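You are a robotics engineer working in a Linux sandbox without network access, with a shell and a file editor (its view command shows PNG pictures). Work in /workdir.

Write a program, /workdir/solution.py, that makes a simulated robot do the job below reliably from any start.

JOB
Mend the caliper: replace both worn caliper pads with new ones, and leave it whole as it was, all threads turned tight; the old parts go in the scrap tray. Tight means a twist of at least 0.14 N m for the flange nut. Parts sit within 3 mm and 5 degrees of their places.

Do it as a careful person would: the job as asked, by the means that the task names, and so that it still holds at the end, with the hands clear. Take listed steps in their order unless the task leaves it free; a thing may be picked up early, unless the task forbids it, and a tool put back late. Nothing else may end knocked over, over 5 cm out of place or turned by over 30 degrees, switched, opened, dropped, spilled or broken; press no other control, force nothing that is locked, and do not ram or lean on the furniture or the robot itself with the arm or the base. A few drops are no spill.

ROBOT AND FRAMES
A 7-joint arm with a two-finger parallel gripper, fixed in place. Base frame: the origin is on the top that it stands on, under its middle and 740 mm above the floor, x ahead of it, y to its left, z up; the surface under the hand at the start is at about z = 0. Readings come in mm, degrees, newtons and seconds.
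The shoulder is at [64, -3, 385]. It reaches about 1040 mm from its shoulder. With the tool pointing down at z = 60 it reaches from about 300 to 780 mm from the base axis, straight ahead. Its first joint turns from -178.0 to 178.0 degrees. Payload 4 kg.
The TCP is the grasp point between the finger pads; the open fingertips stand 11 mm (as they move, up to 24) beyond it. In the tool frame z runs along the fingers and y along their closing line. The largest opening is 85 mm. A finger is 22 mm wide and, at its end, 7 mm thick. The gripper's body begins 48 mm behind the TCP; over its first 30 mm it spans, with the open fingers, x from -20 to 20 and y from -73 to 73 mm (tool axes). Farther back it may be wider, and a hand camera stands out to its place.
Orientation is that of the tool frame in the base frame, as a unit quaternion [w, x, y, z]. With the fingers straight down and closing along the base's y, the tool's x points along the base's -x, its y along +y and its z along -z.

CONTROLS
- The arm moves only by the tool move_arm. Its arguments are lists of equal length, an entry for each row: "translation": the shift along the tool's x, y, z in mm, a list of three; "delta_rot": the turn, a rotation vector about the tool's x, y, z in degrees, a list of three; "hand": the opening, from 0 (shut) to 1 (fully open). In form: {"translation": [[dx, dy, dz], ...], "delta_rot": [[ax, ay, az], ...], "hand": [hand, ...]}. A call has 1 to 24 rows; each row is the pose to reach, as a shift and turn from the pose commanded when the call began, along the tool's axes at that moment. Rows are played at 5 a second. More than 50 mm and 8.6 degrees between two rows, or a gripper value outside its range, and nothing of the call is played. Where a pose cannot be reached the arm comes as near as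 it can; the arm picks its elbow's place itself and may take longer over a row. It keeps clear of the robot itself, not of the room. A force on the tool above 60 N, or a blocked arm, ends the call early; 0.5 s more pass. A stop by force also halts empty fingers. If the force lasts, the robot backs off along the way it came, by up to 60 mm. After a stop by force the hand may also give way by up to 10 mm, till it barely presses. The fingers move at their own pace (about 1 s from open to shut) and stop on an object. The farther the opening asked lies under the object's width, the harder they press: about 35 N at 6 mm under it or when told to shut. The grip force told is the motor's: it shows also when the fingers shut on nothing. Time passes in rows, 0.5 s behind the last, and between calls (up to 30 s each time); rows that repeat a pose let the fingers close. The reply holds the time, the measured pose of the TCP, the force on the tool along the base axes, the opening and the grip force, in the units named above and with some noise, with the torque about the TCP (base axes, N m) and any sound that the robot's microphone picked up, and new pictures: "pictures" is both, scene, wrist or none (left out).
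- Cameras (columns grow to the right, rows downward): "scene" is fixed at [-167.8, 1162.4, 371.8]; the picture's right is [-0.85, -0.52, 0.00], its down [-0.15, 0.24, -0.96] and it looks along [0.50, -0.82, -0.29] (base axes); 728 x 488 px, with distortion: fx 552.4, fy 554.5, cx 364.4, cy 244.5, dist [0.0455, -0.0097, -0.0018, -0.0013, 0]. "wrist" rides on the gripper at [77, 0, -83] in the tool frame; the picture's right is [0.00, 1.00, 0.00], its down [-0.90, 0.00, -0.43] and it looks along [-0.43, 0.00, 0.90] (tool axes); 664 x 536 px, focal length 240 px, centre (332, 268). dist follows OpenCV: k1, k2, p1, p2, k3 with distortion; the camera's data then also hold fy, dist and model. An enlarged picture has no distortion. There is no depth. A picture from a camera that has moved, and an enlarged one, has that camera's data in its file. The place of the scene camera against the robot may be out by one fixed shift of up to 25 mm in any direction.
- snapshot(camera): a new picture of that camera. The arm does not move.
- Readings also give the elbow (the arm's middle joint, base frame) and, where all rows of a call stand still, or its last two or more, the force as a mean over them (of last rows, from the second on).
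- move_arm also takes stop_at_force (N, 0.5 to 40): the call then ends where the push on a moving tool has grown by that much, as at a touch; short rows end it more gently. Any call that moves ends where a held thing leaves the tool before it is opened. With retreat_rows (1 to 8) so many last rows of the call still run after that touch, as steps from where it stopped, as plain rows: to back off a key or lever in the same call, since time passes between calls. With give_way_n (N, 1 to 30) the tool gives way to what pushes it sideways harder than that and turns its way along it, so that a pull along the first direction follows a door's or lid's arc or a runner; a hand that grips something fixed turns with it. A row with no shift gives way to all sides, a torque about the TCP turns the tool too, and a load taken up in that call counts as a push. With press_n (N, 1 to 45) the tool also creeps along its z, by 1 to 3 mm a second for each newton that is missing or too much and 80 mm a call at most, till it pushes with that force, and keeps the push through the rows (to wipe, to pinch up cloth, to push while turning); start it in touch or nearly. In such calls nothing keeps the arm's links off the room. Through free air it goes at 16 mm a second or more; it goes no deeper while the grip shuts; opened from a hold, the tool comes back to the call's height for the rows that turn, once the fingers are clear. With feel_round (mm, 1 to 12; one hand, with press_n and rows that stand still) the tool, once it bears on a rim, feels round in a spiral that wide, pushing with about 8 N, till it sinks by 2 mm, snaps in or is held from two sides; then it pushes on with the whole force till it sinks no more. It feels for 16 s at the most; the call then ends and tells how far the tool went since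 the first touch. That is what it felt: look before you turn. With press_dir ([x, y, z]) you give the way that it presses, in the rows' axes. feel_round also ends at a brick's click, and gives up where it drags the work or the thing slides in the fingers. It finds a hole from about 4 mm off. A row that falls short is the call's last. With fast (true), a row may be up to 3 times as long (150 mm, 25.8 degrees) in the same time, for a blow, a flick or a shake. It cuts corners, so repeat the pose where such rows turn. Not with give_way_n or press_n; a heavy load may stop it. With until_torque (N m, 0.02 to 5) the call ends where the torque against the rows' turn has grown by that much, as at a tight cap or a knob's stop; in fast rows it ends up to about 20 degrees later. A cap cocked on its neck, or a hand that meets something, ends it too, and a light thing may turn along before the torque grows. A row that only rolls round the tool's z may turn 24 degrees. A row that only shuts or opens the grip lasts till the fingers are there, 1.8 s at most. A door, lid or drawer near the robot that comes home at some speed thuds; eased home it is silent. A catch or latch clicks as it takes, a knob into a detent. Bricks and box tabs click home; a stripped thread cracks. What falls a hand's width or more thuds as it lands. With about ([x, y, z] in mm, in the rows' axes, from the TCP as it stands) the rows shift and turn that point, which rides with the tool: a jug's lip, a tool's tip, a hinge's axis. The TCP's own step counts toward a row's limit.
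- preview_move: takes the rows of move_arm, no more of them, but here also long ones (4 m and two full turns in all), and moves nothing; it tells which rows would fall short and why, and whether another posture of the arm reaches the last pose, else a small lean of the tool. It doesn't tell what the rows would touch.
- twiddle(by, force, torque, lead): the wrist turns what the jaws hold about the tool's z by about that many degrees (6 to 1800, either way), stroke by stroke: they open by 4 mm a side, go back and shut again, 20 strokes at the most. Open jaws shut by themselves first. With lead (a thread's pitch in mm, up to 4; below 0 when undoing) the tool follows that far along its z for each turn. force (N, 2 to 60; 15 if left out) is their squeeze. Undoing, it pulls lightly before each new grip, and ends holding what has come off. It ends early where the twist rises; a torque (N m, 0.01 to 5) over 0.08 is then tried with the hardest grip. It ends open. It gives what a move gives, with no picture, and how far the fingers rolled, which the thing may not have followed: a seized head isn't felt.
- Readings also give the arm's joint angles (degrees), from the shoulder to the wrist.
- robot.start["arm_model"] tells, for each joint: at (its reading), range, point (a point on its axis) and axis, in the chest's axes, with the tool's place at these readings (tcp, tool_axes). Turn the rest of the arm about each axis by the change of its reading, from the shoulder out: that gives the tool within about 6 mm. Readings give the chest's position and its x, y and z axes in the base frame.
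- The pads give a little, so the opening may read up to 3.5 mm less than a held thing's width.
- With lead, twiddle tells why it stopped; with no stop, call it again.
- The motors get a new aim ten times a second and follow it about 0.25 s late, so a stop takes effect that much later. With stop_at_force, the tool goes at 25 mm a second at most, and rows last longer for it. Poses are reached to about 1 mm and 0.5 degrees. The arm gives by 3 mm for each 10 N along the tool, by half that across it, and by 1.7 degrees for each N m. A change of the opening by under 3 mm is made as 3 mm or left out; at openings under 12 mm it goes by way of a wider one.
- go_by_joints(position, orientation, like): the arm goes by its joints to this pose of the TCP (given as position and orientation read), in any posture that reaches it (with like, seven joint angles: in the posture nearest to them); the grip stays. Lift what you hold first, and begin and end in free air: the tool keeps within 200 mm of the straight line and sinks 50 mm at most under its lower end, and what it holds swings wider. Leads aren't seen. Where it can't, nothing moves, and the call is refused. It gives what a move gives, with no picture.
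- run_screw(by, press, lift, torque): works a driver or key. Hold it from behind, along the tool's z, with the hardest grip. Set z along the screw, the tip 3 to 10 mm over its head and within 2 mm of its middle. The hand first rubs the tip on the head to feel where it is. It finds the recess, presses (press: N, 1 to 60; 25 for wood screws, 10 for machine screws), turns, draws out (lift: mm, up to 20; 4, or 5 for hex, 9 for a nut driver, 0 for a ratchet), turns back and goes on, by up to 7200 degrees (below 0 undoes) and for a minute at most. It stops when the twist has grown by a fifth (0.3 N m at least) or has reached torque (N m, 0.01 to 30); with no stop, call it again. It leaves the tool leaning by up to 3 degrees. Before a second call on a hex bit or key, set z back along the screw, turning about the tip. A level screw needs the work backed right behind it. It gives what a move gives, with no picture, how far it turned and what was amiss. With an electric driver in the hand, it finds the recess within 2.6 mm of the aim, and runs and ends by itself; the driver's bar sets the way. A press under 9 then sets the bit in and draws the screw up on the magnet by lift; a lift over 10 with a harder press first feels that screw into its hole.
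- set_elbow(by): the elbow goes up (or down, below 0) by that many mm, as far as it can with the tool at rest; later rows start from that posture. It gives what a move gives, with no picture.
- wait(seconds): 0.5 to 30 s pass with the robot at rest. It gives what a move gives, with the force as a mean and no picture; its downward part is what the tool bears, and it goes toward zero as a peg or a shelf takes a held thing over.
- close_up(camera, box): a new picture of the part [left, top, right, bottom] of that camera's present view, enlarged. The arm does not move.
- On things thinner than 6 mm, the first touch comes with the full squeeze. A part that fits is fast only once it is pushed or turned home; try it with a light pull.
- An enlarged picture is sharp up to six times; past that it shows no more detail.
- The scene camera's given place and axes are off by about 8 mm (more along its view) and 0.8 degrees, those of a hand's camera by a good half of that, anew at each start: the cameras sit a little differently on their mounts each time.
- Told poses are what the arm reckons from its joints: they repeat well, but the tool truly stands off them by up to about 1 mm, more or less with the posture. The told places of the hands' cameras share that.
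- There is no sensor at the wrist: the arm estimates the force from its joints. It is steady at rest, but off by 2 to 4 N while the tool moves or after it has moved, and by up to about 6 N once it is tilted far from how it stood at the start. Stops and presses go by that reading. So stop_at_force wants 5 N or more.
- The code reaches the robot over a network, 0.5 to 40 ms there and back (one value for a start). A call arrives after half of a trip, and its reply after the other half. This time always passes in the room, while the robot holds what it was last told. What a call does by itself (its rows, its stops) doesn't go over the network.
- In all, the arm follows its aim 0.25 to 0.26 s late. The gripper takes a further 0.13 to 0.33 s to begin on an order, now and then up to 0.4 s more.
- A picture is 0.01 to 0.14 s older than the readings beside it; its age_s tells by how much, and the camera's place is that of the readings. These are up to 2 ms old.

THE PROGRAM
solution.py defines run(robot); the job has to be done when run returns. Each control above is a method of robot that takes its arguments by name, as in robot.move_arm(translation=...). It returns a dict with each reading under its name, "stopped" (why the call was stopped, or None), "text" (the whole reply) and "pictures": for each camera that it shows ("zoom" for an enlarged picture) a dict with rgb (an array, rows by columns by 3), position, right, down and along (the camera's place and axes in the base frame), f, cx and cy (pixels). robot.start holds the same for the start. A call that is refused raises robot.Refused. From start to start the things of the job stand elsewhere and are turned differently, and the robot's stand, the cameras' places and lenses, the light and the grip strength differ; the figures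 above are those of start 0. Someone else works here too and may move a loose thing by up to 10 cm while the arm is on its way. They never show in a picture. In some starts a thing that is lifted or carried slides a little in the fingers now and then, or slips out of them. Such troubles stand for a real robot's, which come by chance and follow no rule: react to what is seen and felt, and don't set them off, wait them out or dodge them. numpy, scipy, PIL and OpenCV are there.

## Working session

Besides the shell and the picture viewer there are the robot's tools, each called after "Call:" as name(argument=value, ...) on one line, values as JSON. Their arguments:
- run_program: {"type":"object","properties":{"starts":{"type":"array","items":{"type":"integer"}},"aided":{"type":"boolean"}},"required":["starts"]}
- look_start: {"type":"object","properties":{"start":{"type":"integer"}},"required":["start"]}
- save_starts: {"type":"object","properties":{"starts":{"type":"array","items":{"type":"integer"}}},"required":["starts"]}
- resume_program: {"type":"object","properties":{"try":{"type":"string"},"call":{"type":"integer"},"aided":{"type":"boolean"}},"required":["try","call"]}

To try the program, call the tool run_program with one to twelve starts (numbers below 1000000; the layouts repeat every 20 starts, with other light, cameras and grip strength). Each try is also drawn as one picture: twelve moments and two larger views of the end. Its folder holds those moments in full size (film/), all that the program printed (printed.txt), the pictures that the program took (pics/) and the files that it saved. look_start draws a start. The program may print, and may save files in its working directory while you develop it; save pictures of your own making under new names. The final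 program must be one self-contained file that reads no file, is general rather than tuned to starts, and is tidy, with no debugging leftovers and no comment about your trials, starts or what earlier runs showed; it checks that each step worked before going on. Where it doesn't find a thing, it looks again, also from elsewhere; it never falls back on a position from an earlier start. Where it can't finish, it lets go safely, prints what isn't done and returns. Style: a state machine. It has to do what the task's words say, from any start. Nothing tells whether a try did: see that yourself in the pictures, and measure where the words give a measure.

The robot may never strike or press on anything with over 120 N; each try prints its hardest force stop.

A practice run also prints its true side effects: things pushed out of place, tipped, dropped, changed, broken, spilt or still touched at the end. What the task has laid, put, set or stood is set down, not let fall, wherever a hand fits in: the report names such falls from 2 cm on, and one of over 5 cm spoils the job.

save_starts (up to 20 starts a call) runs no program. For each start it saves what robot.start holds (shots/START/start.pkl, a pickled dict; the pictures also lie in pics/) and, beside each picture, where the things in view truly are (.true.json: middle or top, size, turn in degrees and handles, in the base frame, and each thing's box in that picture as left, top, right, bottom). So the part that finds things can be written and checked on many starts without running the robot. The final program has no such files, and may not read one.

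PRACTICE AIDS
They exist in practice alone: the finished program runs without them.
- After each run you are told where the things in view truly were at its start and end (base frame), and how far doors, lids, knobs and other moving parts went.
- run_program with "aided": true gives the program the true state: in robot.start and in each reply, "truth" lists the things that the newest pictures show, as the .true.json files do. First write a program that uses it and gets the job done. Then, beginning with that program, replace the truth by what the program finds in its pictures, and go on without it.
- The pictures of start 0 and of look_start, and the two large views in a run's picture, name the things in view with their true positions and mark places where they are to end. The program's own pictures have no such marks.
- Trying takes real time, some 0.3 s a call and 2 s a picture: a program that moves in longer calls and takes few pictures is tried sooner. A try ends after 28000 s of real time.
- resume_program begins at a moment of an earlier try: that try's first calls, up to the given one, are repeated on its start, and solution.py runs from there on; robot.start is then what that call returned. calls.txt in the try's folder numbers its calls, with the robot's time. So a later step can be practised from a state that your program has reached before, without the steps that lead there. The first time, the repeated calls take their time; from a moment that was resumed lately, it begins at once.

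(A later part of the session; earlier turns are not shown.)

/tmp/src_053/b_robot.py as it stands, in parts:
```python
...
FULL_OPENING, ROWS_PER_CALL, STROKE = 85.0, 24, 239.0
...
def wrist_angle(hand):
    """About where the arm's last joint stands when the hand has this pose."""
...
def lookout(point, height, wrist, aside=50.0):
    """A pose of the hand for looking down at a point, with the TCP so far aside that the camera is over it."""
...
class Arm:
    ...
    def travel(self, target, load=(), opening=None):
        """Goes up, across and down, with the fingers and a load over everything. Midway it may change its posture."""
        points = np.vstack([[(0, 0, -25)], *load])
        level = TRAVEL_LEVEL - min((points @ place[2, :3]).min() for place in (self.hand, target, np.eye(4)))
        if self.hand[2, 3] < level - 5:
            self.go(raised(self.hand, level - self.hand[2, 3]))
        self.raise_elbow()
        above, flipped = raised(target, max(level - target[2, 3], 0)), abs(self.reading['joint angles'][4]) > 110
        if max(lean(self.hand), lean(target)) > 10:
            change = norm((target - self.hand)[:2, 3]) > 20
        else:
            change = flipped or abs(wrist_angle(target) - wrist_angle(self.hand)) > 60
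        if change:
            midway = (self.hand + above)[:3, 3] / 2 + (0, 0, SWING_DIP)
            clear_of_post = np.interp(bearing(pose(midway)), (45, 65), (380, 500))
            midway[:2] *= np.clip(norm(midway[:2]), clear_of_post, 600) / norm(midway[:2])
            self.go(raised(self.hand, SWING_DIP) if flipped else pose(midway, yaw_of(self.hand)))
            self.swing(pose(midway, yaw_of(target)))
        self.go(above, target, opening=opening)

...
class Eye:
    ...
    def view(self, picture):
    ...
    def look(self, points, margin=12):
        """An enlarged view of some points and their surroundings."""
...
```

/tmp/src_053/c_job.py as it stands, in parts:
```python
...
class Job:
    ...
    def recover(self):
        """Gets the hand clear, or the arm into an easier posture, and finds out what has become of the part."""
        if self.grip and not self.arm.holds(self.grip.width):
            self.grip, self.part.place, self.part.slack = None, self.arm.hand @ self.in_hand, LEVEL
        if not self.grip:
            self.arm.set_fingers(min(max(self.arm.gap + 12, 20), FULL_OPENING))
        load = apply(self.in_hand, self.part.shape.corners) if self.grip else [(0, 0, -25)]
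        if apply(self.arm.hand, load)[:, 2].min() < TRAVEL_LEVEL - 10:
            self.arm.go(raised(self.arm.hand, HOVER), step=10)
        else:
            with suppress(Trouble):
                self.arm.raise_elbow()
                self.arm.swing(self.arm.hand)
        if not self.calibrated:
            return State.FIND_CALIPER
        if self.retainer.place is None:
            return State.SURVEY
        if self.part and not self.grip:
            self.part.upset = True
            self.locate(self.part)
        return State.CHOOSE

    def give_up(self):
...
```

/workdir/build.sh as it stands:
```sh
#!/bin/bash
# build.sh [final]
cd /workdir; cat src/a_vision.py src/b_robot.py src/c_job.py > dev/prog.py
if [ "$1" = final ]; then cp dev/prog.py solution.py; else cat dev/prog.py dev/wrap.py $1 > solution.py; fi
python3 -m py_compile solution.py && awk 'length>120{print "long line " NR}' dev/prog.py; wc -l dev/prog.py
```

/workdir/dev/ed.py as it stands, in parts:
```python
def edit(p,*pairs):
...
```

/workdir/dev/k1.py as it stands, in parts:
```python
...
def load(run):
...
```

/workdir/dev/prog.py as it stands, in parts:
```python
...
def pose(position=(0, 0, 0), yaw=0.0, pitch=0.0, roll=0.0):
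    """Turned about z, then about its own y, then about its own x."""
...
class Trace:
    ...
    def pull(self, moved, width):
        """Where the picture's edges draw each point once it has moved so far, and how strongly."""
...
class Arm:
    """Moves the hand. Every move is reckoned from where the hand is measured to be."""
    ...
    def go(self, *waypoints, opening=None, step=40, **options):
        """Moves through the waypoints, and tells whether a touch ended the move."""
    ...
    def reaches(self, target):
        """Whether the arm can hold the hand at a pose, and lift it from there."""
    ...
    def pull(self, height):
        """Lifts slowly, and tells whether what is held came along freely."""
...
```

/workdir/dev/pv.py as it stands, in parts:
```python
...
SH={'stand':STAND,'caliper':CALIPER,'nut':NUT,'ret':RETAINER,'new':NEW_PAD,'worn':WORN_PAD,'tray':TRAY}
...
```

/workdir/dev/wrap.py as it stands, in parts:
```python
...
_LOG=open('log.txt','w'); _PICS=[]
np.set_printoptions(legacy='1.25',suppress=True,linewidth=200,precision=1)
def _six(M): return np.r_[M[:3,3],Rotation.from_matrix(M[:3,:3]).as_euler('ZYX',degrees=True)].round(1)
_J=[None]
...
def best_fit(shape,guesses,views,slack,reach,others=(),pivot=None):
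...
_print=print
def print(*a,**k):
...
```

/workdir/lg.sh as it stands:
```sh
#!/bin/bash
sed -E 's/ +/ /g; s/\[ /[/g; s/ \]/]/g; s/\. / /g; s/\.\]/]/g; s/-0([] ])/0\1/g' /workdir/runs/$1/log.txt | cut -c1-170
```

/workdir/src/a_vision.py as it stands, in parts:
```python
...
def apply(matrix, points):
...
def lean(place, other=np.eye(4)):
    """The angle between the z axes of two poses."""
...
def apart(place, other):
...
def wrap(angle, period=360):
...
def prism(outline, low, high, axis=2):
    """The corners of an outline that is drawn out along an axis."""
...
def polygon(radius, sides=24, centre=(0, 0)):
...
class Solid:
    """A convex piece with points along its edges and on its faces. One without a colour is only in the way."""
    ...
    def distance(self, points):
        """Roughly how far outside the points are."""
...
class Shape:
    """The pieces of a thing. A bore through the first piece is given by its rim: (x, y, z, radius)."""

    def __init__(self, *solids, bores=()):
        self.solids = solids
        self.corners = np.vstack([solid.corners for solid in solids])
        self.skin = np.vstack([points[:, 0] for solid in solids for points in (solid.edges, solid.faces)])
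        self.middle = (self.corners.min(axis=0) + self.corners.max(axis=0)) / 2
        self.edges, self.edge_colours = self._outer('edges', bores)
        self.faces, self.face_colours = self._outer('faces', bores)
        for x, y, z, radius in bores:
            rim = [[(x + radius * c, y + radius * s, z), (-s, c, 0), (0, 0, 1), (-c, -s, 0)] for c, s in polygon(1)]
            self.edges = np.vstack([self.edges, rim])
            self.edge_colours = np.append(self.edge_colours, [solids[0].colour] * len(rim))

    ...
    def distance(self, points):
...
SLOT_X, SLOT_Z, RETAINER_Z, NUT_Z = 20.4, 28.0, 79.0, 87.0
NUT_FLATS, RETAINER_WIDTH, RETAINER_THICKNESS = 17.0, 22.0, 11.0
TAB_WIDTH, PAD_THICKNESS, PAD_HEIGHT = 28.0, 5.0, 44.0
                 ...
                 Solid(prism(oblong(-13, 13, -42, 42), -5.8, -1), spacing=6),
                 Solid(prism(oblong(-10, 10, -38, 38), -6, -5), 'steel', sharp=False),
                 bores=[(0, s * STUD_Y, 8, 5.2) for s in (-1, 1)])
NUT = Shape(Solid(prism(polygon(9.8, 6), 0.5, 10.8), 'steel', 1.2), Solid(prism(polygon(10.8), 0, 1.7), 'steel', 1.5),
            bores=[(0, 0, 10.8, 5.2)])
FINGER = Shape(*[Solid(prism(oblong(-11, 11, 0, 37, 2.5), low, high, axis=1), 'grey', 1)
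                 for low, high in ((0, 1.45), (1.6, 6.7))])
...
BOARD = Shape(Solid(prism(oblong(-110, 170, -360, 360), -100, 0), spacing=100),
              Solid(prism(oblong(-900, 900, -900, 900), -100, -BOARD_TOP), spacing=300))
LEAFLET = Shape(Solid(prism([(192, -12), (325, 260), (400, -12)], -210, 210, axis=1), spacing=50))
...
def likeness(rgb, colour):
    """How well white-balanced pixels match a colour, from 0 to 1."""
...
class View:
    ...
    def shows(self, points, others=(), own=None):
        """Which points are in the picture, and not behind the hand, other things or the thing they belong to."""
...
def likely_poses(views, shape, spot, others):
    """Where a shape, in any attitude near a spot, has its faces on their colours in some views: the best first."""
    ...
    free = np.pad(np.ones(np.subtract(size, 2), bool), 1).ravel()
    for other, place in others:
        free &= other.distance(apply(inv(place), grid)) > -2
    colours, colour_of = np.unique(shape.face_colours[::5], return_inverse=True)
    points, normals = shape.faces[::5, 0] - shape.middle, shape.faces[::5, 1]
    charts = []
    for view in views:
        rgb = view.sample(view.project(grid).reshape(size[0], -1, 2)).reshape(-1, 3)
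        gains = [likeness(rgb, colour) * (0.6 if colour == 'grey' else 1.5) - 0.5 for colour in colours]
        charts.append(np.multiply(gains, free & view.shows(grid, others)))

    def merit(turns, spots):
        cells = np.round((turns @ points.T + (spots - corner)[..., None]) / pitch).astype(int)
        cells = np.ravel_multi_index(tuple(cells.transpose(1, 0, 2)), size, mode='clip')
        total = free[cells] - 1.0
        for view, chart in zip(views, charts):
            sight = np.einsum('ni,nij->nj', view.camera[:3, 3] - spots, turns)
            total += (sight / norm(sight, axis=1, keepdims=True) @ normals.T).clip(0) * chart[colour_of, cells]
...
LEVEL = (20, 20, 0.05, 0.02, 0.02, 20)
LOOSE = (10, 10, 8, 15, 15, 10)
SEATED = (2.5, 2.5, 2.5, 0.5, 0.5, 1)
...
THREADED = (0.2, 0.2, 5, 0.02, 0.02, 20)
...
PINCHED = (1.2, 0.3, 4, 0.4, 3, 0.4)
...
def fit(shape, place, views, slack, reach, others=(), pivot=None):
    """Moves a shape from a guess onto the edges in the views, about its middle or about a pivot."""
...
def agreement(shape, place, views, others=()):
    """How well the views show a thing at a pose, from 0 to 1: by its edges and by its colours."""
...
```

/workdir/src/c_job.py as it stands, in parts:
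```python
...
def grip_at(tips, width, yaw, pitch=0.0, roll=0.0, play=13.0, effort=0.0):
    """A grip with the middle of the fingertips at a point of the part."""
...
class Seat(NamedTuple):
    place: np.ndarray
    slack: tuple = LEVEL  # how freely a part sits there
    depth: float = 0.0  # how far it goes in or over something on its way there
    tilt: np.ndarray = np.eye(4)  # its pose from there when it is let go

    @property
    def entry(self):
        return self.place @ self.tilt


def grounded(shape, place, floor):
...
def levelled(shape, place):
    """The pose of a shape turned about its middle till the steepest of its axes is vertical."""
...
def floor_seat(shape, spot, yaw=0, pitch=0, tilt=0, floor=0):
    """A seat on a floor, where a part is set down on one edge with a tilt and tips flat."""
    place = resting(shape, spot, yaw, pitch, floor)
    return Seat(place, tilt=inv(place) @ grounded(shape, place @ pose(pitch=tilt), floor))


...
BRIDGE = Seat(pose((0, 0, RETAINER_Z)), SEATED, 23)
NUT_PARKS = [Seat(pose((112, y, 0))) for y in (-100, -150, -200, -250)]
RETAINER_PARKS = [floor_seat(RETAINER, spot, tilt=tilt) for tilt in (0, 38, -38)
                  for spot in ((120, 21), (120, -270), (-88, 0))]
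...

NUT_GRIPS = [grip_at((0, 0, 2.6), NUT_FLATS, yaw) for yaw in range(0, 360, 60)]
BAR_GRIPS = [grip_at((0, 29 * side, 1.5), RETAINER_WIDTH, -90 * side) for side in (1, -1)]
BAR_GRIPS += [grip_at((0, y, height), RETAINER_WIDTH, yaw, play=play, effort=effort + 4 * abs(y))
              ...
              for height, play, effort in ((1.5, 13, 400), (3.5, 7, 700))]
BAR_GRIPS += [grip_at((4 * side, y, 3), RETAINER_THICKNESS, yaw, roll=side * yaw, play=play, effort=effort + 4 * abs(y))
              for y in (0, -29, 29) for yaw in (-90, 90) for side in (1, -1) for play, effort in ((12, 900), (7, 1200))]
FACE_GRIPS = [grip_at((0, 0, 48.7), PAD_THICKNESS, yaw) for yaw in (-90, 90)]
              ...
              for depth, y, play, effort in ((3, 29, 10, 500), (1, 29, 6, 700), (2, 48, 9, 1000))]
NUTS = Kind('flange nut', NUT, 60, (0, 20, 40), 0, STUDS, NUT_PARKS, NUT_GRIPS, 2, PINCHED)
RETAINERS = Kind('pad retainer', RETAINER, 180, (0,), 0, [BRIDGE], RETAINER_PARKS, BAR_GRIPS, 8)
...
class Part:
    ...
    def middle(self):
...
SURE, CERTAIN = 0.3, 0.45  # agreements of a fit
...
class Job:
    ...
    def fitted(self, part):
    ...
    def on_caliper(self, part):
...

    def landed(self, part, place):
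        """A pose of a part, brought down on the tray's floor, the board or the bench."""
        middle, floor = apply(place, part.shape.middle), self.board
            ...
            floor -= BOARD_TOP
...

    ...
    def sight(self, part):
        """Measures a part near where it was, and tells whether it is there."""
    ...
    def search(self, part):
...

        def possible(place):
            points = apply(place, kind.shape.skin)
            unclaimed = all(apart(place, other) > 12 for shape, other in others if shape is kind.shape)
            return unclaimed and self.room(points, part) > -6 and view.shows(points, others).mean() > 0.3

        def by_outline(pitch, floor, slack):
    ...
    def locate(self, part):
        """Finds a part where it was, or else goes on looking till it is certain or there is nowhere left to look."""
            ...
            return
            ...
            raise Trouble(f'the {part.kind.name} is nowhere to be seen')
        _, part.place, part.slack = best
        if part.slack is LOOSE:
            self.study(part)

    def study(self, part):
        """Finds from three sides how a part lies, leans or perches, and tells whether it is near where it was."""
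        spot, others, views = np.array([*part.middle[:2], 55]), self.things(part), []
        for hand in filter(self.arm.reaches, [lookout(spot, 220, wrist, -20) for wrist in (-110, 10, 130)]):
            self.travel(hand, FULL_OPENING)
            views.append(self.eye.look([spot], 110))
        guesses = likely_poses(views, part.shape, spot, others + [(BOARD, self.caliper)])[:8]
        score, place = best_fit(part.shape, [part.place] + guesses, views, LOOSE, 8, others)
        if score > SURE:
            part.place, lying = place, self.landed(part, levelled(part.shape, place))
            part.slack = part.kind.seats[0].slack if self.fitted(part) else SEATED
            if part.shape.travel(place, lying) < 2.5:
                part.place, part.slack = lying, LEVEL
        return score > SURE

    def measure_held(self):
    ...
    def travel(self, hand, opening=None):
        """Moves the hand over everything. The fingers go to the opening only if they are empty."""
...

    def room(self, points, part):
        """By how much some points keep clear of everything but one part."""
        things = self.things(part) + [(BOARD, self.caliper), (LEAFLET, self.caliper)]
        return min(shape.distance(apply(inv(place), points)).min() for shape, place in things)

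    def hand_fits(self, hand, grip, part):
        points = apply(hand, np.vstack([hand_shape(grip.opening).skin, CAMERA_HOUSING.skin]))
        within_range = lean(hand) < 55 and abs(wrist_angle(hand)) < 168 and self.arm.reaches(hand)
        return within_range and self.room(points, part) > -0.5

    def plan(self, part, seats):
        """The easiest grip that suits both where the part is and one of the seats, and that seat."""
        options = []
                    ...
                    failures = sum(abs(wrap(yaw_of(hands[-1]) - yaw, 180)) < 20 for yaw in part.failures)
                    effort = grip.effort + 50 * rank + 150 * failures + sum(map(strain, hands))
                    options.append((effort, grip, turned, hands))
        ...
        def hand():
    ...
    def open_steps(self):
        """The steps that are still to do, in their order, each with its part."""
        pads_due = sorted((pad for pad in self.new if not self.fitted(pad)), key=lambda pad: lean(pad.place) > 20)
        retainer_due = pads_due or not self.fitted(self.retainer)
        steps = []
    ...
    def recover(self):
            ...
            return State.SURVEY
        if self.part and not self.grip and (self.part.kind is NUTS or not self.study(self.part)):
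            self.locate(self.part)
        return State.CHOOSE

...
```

```bash
cd /workdir; ./lg.sh 055_start171 | awk '/INJECTED put pad retainer 51/{c++} c>=1' | grep -vE 'swing|swung' | head -24; grep -nE '^[0-9]+ (49[0-9]|50[0-9]|51[0-9]|52[0-9])\.' runs/055_start160/calls.txt; ls runs/055_start160; python3 - <<'E'
import sys; sys.path.insert(0,'/workdir/dev')
from pv import *
class R: start=pickle.load(open('/workdir/shots/0/start.pkl','rb'))
a=Arm(R)
for z in (180,220): print(z,[r for r in range(200,900,10) if a.reaches(pose((r*.34,r*.94,z)))][::len([r for r in range(200,900,10) if a.reaches(pose((r*.34,r*.94,z)))])-1])
E
```

```text
976 !! INSTALL: INJECTED put pad retainer 51
976 == RECOVER
977 fingers 20 20.0 0.0
1006 fit ret pic 84 0.55 [-8.6 0.4 91.2 -179.9 -75 179.3] err [0.2 0.7 -0.2] tilt 106
1006 STUDY True [-8.6 0.4 91.2 -179.9 -75 179.3] other err [0.2 0.7 -0.2] tilt 106
1006 == INSTALL
1006 == PARK
1006 plan [4 0 3 90 0 90] 23.0 seat [-88 0] 38
1028 fit ret pic 87 0.44 [-8.8 0.2 91.6 -179.8 -75 179.4] err [0 0.5 0.3] tilt 106
1028 plan [4 0 3 90 0 90] 23.0 seat [-88 0] 38
1035 lower short 0.8 lateral [-0.1 -0.2] hand [-19.1 0 119 89.7 -0.4 -15.1] F [-0.5, -0.4, -2.3] q [114 65 69 98 -59 54 -119]
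1041 fingers 0 10.8 23.8
1044 plan HELD [4 0 3 90 0 90] 23.0 seat [-88 0] 38
1056 !! PARK: the pad retainer has left the fingers
1056 == RECOVER
1057 fingers 20 19.6 0.0
1089 fit ret pic 88 0.44 [-74.4 -0.2 11.7 -180 25.7 179.9] err [-0.2 0.1 -0.3] tilt 155
1089 STUDY True [-74.4 -0.2 11.7 -180 25.7 179.9] other err [-0.2 0.1 -0.3] tilt 155
1089 == INSTALL
1089 == PARK
1089 !! PARK: there is no way to take the pad retainer where it is to go
1089 == RECOVER
1105 fingers 85.0 85.2 0.1
1139 fit ret pic 91 0.48 [-74.5 -0.2 11.2 -179.9 24.9 -180] err [-0.2 0 -0.7] tilt 155
191:191 493.1 s move_arm
192:192 497.4 s move_arm
193:193 497.4 s close_up
194:194 500.5 s move_arm
195:195 502.6 s move_arm
196:196 503.6 s move_arm
197:197 504.7 s move_arm
198:198 510.5 s move_arm
199:199 513.8 s move_arm
200:200 515.1 s move_arm
201:201 522.6 s go_by_joints
202:202 525.3 s move_arm
203:203 526.7 s move_arm
204:204 528.6 s move_arm
205:205 529.5 s move_arm
calls.txt
film
film.png
log.txt
pics
pics.pkl
printed.txt
solution.py
180 [260, 720]
220 [240, 720]
```

```bash
cd /workdir/dev; python3 pv.py 055_start163:48,49,50,51 055_start161:96,97 055_start164:38,40
```

```text
(no output)
```

View /tmp/m.png

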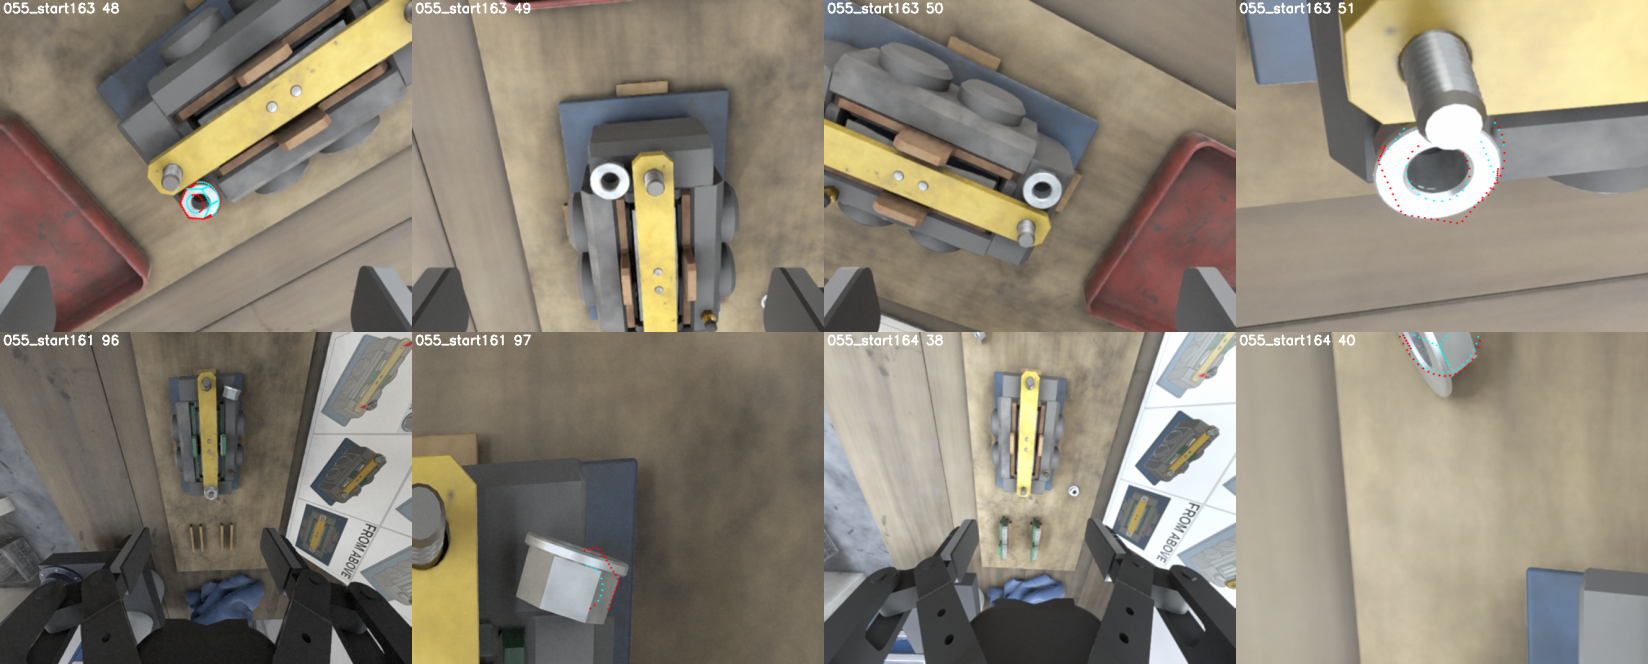

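```bash
cd /workdir; cat > dev/x12.py <<'E'
def run(robot):
    robot.start.setdefault('arm_model',{'point':[[0,0,0],[64,-3,0],[0,0,0],[0,0,420],[0,0,0],[0,0,820],[0,0,0]],'tcp':[0,0,1100]})
    robot.start.setdefault('chest position',[0,0,385])
    arm=Arm(robot); arm.opening=0
    class J: pass
    j=J(); j.arm=arm; j.caliper=None; _J[0]=j
    def shot(tag):
        z=robot.close_up(camera='wrist',box=[182,210,482,452]); cv2.imwrite(f'z_{tag}.png',z['pictures']['zoom']['rgb'][...,::-1])
        _print(tag,arm.gap,arm.reading['gripper_force'],_six(arm.hand),[(t['centre'],t['tilt']) for t in z.get('truth',[]) if 'retainer' in t['name']])
    shot('a'); arm.pull(10); shot('b'); arm.pull(40); shot('c')
    p=arm.hand[:3,3]+(0,0,40)
    for k,roll in enumerate((0,25,52)):
        arm.go(pose(p,90,0,roll)); shot('d%d'%k)
E
./build.sh dev/x12.py
```

```text
1463 dev/prog.py
```

Call:
resume_program(try="055_start160", call=198, aided=true)

```text
start 160: the program ran to its end; ended at 519 s after 11 calls; force stops 0; side effects: pc retainer is still touched; picture: runs/056_start160/film.png
truly, at the start (base frame, mm): pad retainer middle [275.0, 480.0, 92.0], turned -90.0 degrees; new caliper pad middle [236.0, 250.0, 45.0], turned -90.0 degrees; new caliper pad middle [311.0, 250.0, 45.0], turned -90.0 degrees; flange nut middle [275.0, 550.0, 104.0], turned -90.0 degrees; flange nut middle [275.0, 410.0, 104.0], turned -90.0 degrees; worn caliper pad middle [256.0, 480.0, 73.0], turned -90.0 degrees; worn caliper pad middle [294.0, 480.0, 73.0], turned 90.0 degrees; scrap top [275.0, 730.0, 16.0], turned -90.0 degrees; brake caliper middle [275.0, 480.0, 63.0], turned -90.0 degrees; caliper board middle [305.0, 480.0, 13.0], turned -90.0 degrees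; caliper leaflet middle [568.0, 471.0, 133.0], turned -90.0 degrees
truly, at the end (base frame, mm): pad retainer middle [233.0, 480.0, 198.0], turned -90.0 degrees; new caliper pad middle [236.0, 250.0, 45.0], turned -90.0 degrees; new caliper pad middle [311.0, 250.0, 45.0], turned -90.0 degrees; flange nut middle [386.0, 329.0, 18.0], turned 30.0 degrees; flange nut middle [388.0, 380.0, 18.0], turned -33.0 degrees; worn caliper pad middle [257.0, 480.0, 73.0], turned -90.0 degrees; worn caliper pad middle [294.0, 480.0, 73.0], turned 90.0 degrees; scrap top [275.0, 730.0, 16.0], turned -90.0 degrees; brake caliper middle [276.0, 480.0, 63.0], turned -90.0 degrees; caliper board middle [305.0, 480.0, 13.0], turned -90.0 degrees; scrap tray middle [275.0, 730.0, 27.0], turned -90.0 degrees; caliper leaflet middle [568.0, 471.0, 133.0], turned -90.0 degrees
a 11.2 31.9 [251.6 480.6 129.8  90.2   0.  -19.2] [([267.0, 480.0, 104.0], 110)]
b 6.8 31.6 [253.4 479.9 139.8  90.1   0.1 -19.3] [([267.0, 480.0, 112.0], 110)]
c 6.8 31.4 [254.5 479.8 180.2  90.4   0.2 -19.6] [([268.0, 480.0, 152.0], 109)]
d0 6.8 31.8 [254.2 479.8 220.1  90.   -0.1   0.1] [([258.0, 480.0, 189.0], 89)]
d1 6.8 32.0 [254.6 480.2 219.9  89.9   0.   25. ] [([245.0, 480.0, 191.0], 64)]
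d2 6.8 32.0 [254.6 479.8 220.   90.1   0.   51.6] [([233.0, 480.0, 198.0], 38)]
```

```bash
cd /workdir; cat > /tmp/e.py <<'E'
import sys; sys.path.insert(0,'/workdir/dev')
from ed import edit
edit('/workdir/src/a_vision.py',
("NUT_FLATS, RETAINER_WIDTH, RETAINER_THICKNESS = 17.0, 22.0, 11.0","NUT_FLATS, NUT_FLANGE, RETAINER_WIDTH, RETAINER_THICKNESS = 17.0, 21.6, 22.0, 9.0"),
("-6, -5), 'steel', sharp=False)","-6, -5), 'grey', sharp=False)"),
('''A bore through the first piece is given by its rim: (x, y, z, radius)."""''','''A bore along z is given by each of its rims: (x, y, z, radius)."""'''),
('''            rim = [[(x + radius * c, y + radius * s, z), (-s, c, 0), (0, 0, 1), (-c, -s, 0)] for c, s in polygon(1)]
''','''            face = (0, 0, np.sign(z - self.middle[2]))
            rim = [[(x + radius * c, y + radius * s, z), (-s, c, 0), face, (-c, -s, 0)] for c, s in polygon(1)]
'''),
('''NUT = Shape(Solid(prism(polygon(9.8, 6), 0.5, 10.8), 'steel', 1.2), Solid(prism(polygon(10.8), 0, 1.7), 'steel', 1.5),
            bores=[(0, 0, 10.8, 5.2)])
''','''NUT = Shape(Solid(prism(polygon(9.8, 6)[:, ::-1], 0.5, 10.8), 'steel', 1.2),
            Solid(prism(polygon(NUT_FLANGE / 2), 0, 1.7), 'steel', 1.5), bores=[(0, 0, z, 5.2) for z in (0, 10.8)])
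'''),
('''        gains = [likeness(rgb, colour) * (0.6 if colour == 'grey' else 1.5) - 0.5 for colour in colours]
''','''        telling = {'grey': 0.1, 'steel': np.clip(4 * (rgb.mean(axis=1) / np.median(view.image) - 1.1), 0, 1)}
        gains = [likeness(rgb, colour) * (0.5 + telling.get(colour, 1)) - 0.5 for colour in colours]
'''))
edit('/workdir/src/b_robot.py',
('''        if max(lean(self.hand), lean(target)) > 10:
            change = norm((target - self.hand)[:2, 3]) > 20
        else:
            change = flipped or abs(wrist_angle(target) - wrist_angle(self.hand)) > 60
        if change:
''','''        leaning, far = max(lean(self.hand), lean(target)) > 10, norm((target - self.hand)[:2, 3]) > 20
        if abs(wrist_angle(target) - wrist_angle(self.hand)) > 60 or (far if leaning else flipped):
'''))
edit('/workdir/src/c_job.py',
('''NUT_PARKS = [Seat(pose((112, y, 0))) for y in (-100, -150, -200, -250)]
''','''NUT_PARKS = [floor_seat(NUT, (112, y), yaw, pitch, tilt) for y in (-100, -150, -200, -250)
             for yaw, pitch, tilt in ((0, 0, 0), (0, 0, 45), (90, NUT_ON_SIDE, 0), (-90, NUT_ON_SIDE, 0))]
'''),
('''NUT_GRIPS = [grip_at((0, 0, 2.6), NUT_FLATS, yaw) for yaw in range(0, 360, 60)]
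''','''NUT_GRIPS = [grip_at((0, 0, 2.6), NUT_FLATS, yaw) for yaw in range(30, 360, 60)]
FLANGE_GRIPS = [grip_at(apply(pose((0, 0, 0.8), yaw, pitch), (0, 0, -3)), NUT_FLANGE, yaw, pitch, play=9, effort=300)
                for yaw in range(0, 360, 60) for pitch in (68, -68, 105, -105, 142, -142)]
'''),
("STUDS, NUT_PARKS, NUT_GRIPS, 2, PINCHED)","STUDS, NUT_PARKS, NUT_GRIPS + FLANGE_GRIPS, 2, PINCHED)"),
("grip_at((4 * side, y, 3), RETAINER_THICKNESS","grip_at((4 * side, y, 4), RETAINER_THICKNESS"),
("((12, 900), (7, 1200))","((14, 900), (9, 1200))"),
('''    tilt: np.ndarray = np.eye(4)  # its pose from there when it is let go
''','''    tilt: np.ndarray = np.eye(4)  # its pose from there when it is let go
    effort: float = 0.0  # seats with less are tried first
'''),
('''    return Seat(place, tilt=inv(place) @ grounded(shape, place @ pose(pitch=tilt), floor))
''','''    entry = grounded(shape, place @ pose(pitch=tilt), floor)
    return Seat(place, tilt=inv(place) @ entry, effort=15 * (abs(tilt) + abs(pitch)))
'''),
('''NUT_PARKS = [floor_seat(NUT, (112, y), yaw, pitch, tilt) for y in (-100, -150, -200, -250)
             for yaw, pitch, tilt in ((0, 0, 0), (0, 0, 45), (90, NUT_ON_SIDE, 0), (-90, NUT_ON_SIDE, 0))]
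''','''NUT_PARKS = [floor_seat(NUT, (112, y), yaw, pitch, tilt) for yaw, pitch, tilt in
             ((0, 0, 0), (0, 0, 45), (90, 0, 45), (90, 105, 0), (-90, 105, 0)) for y in (-100, -150, -200, -250)]
'''),
("                    effort = grip.effort + 50 * rank + 150 * failures + sum(map(strain, hands))","                    effort = grip.effort + seat.effort + 50 * rank + 150 * failures + sum(map(strain, hands))"),
('''        def possible(place):
            points = apply(place, kind.shape.skin)
            unclaimed = all(apart(place, other) > 12 for shape, other in others if shape is kind.shape)
            return unclaimed and self.room(points, part) > -6 and view.shows(points, others).mean() > 0.3
''','''        def possible(place):
            return self.vacant(part, place) and view.shows(apply(place, kind.shape.skin), others).mean() > 0.3
'''),
('''    def landed(self, part, place):
''','''    def room(self, points, part):
        """By how much some points keep clear of everything but one part."""
        things = self.things(part) + [(BOARD, self.caliper), (LEAFLET, self.caliper)]
        return min(shape.distance(apply(inv(place), points)).min() for shape, place in things)

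    def vacant(self, part, place):
        """Whether a part could have a pose, with nothing else there."""
        twins = [other for other in self.others(part) if other.kind is part.kind and apart(place, other.place) < 12]
        return not twins and self.room(apply(place, part.shape.skin), part) > -6

    def landed(self, part, place):
'''),
('''    def room(self, points, part):
        """By how much some points keep clear of everything but one part."""
        things = self.things(part) + [(BOARD, self.caliper), (LEAFLET, self.caliper)]
        return min(shape.distance(apply(inv(place), points)).min() for shape, place in things)

    def hand_fits(''','''    def hand_fits('''),
('''        _, part.place, part.slack = best
        if part.slack is LOOSE:
            self.study(part)
''','''        astray = part.place is not None and part is not self.tray
        _, part.place, part.slack = best
        if astray and not self.fitted(part):
            self.study(part)
'''),
('''        for hand in filter(self.arm.reaches, [lookout(spot, 220, wrist, -20) for wrist in (-110, 10, 130)]):
            self.travel(hand, FULL_OPENING)
            views.append(self.eye.look([spot], 110))
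        guesses = likely_poses(views, part.shape, spot, others + [(BOARD, self.caliper)])[:8]
        score, place = best_fit(part.shape, [part.place] + guesses, views, LOOSE, 8, others)
        if score > SURE:
            part.place, lying = place, self.landed(part, levelled(part.shape, place))
            part.slack = part.kind.seats[0].slack if self.fitted(part) else SEATED
            if part.shape.travel(place, lying) < 2.5:
                part.place, part.slack = lying, LEVEL
        return score > SURE
''','''        within_reach = spot * np.clip(norm(spot), 330, 690) / norm(spot)
        for wrist in (-110, 10, 130):
            self.travel(lookout(within_reach, 220, wrist, -20), FULL_OPENING)
            views.append(self.eye.look([spot], 110))
        guesses = [part.place, self.landed(part, part.place)]
        guesses += likely_poses(views, part.shape, spot, others + [(BOARD, self.caliper), (LEAFLET, self.caliper)])[:24]
        score, place = best_fit(part.shape, guesses, views, LOOSE, min(2 * part.kind.reach, 8), others)
        if score < SURE or not self.vacant(part, place):
            return False
        part.place, lying = place, self.landed(part, levelled(part.shape, place))
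        part.slack = part.kind.seats[0].slack if self.fitted(part) else SEATED
        if part.shape.travel(place, lying) < 2:
            part.place, part.slack = lying, LEVEL
        return True
'''),
('''        pads_due = sorted((pad for pad in self.new if not self.fitted(pad)), key=lambda pad: lean(pad.place) > 20)
''','''        pads_due = [pad for pad in self.new if not self.fitted(pad)]
        pads_due.sort(key=lambda pad: (not self.on_caliper(pad), lean(pad.place) > 20))
'''),
('''        if self.part and not self.grip and (self.part.kind is NUTS or not self.study(self.part)):
            self.locate(self.part)
''','''        if self.part and not self.grip:
            on_stud = self.part.slack is THREADED and self.sight(self.part)
            if not on_stud and not self.study(self.part):
                self.locate(self.part)
'''))
edit('/workdir/dev/wrap.py',("np.set_printoptions(legacy","import warnings; warnings.simplefilter('ignore',UserWarning)\nnp.set_printoptions(legacy"))
E
python3 /tmp/e.py; ./build.sh; cd dev; python3 - <<'E'
from pv import *
import time
vs=[view('055_start163',k) for k in (48,49,50)]; views=[v for v,e in vs]; e=vs[0][1]; f=e['fits'][-1]
others=[(SH[a],b) for a,b in f[3]]; spot=apply(f[4][0],NUT.middle)
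tr=min([t for t in vs[2][1]['truth'] if t['name']=='flange nut'],key=lambda t:norm(t['centre']-spot)); print(tr)
t=time.time(); c=likely_poses(views,NUT,spot,others+[(BOARD,e['caliper']),(LEAFLET,e['caliper'])]); print(time.time()-t,len(c))
for p in c[:24]:
    q=fit(NUT,p,views,LOOSE,4,others)
    print((apply(p,NUT.middle)-tr['centre']).round(),round(lean(p)),(apply(q,NUT.middle)-tr['centre']).round(1),round(lean(q)),round(agreement(NUT,q,views,others),2))
t=time.time(); s,q=best_fit(NUT,c[:24],views,LOOSE,4,others); print(s,(apply(q,NUT.middle)-tr['centre']).round(1),lean(q),time.time()-t)
E
```

```text
1477 dev/prog.py
{'name': 'flange nut', 'centre': [201.0, 549.0, 92.0], 'size': [22.0, 22.0, 11.0], 'yaw': 126.0, 'tilt': 180, 'foot_top_z': [86.0, 97.0]}
6.963197469711304 31
[-1. -0.  4.] 36 [ 0.2 -0.5  4.6] 29 0.47
[-1. -2.  1.] 17 [ 0.4 -0.4  4.3] 27 0.46
[-1.  0.  4.] 18 [ 0.2 -0.5  4.7] 28 0.47
[-1. -0.  2.] 38 [ 0.  -0.1  4. ] 32 0.46
[-2. -0.  4.] 130 [-1.4 -0.7  2.8] 144 0.47
[-0. -2.  3.] 135 [ 0.2 -1.2  1.9] 153 0.46
[-1. -1.  4.] 38 [-0.4 -1.5  4.5] 29 0.44
[-2. -2.  1.] 18 [ 0.  -0.2  3.8] 25 0.45
[-1. -2.  5.] 25 [-0.3 -1.4  4.4] 27 0.44
[-0. -2.  5.] 50 [-0.3 -1.5  4.2] 33 0.44
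[-1.  0.  1.] 158 [-0.4 -0.4 -0.8] 177 0.64
[-0. -0.  2.] 33 [-1.2 -0.1  4.5] 33 0.46
[-0. -1.  5.] 147 [-1.4 -0.9  2.2] 147 0.46
[-1. -0.  4.] 39 [-1.1 -0.2  4. ] 31 0.44
[1. 1. 5.] 37 [-0.5 -1.5  4.2] 32 0.43
[-1.  1.  1.] 126 [-0.5  0.6  1.9] 136 0.44
[-2. -1.  0.] 19 [-1.1 -0.   4.6] 33 0.45
[-0. -1.  2.] 39 [-0.9 -1.3  3.8] 34 0.42
[ 1. -0.  3.] 49 [-0.9 -1.3  3.8] 35 0.44
[-0. -1.  6.] 47 [ 0.3 -0.1  4.7] 31 0.48
[-2. -1.  1.] 158 [-0.4 -0.6 -0.8] 179 0.65
[-2. -1.  5.] 40 [ 0.2 -0.4  4.5] 28 0.48
[ 1. -0.  2.] 124 [ 0.2 -0.2  3.7] 143 0.48
[-1.  0.  4.] 122 [-0.7  0.8  2.7] 140 0.46
0.6463482061377984 [-0.4 -0.6 -0.8] 179.32435897617665 2.6461756229400635
```

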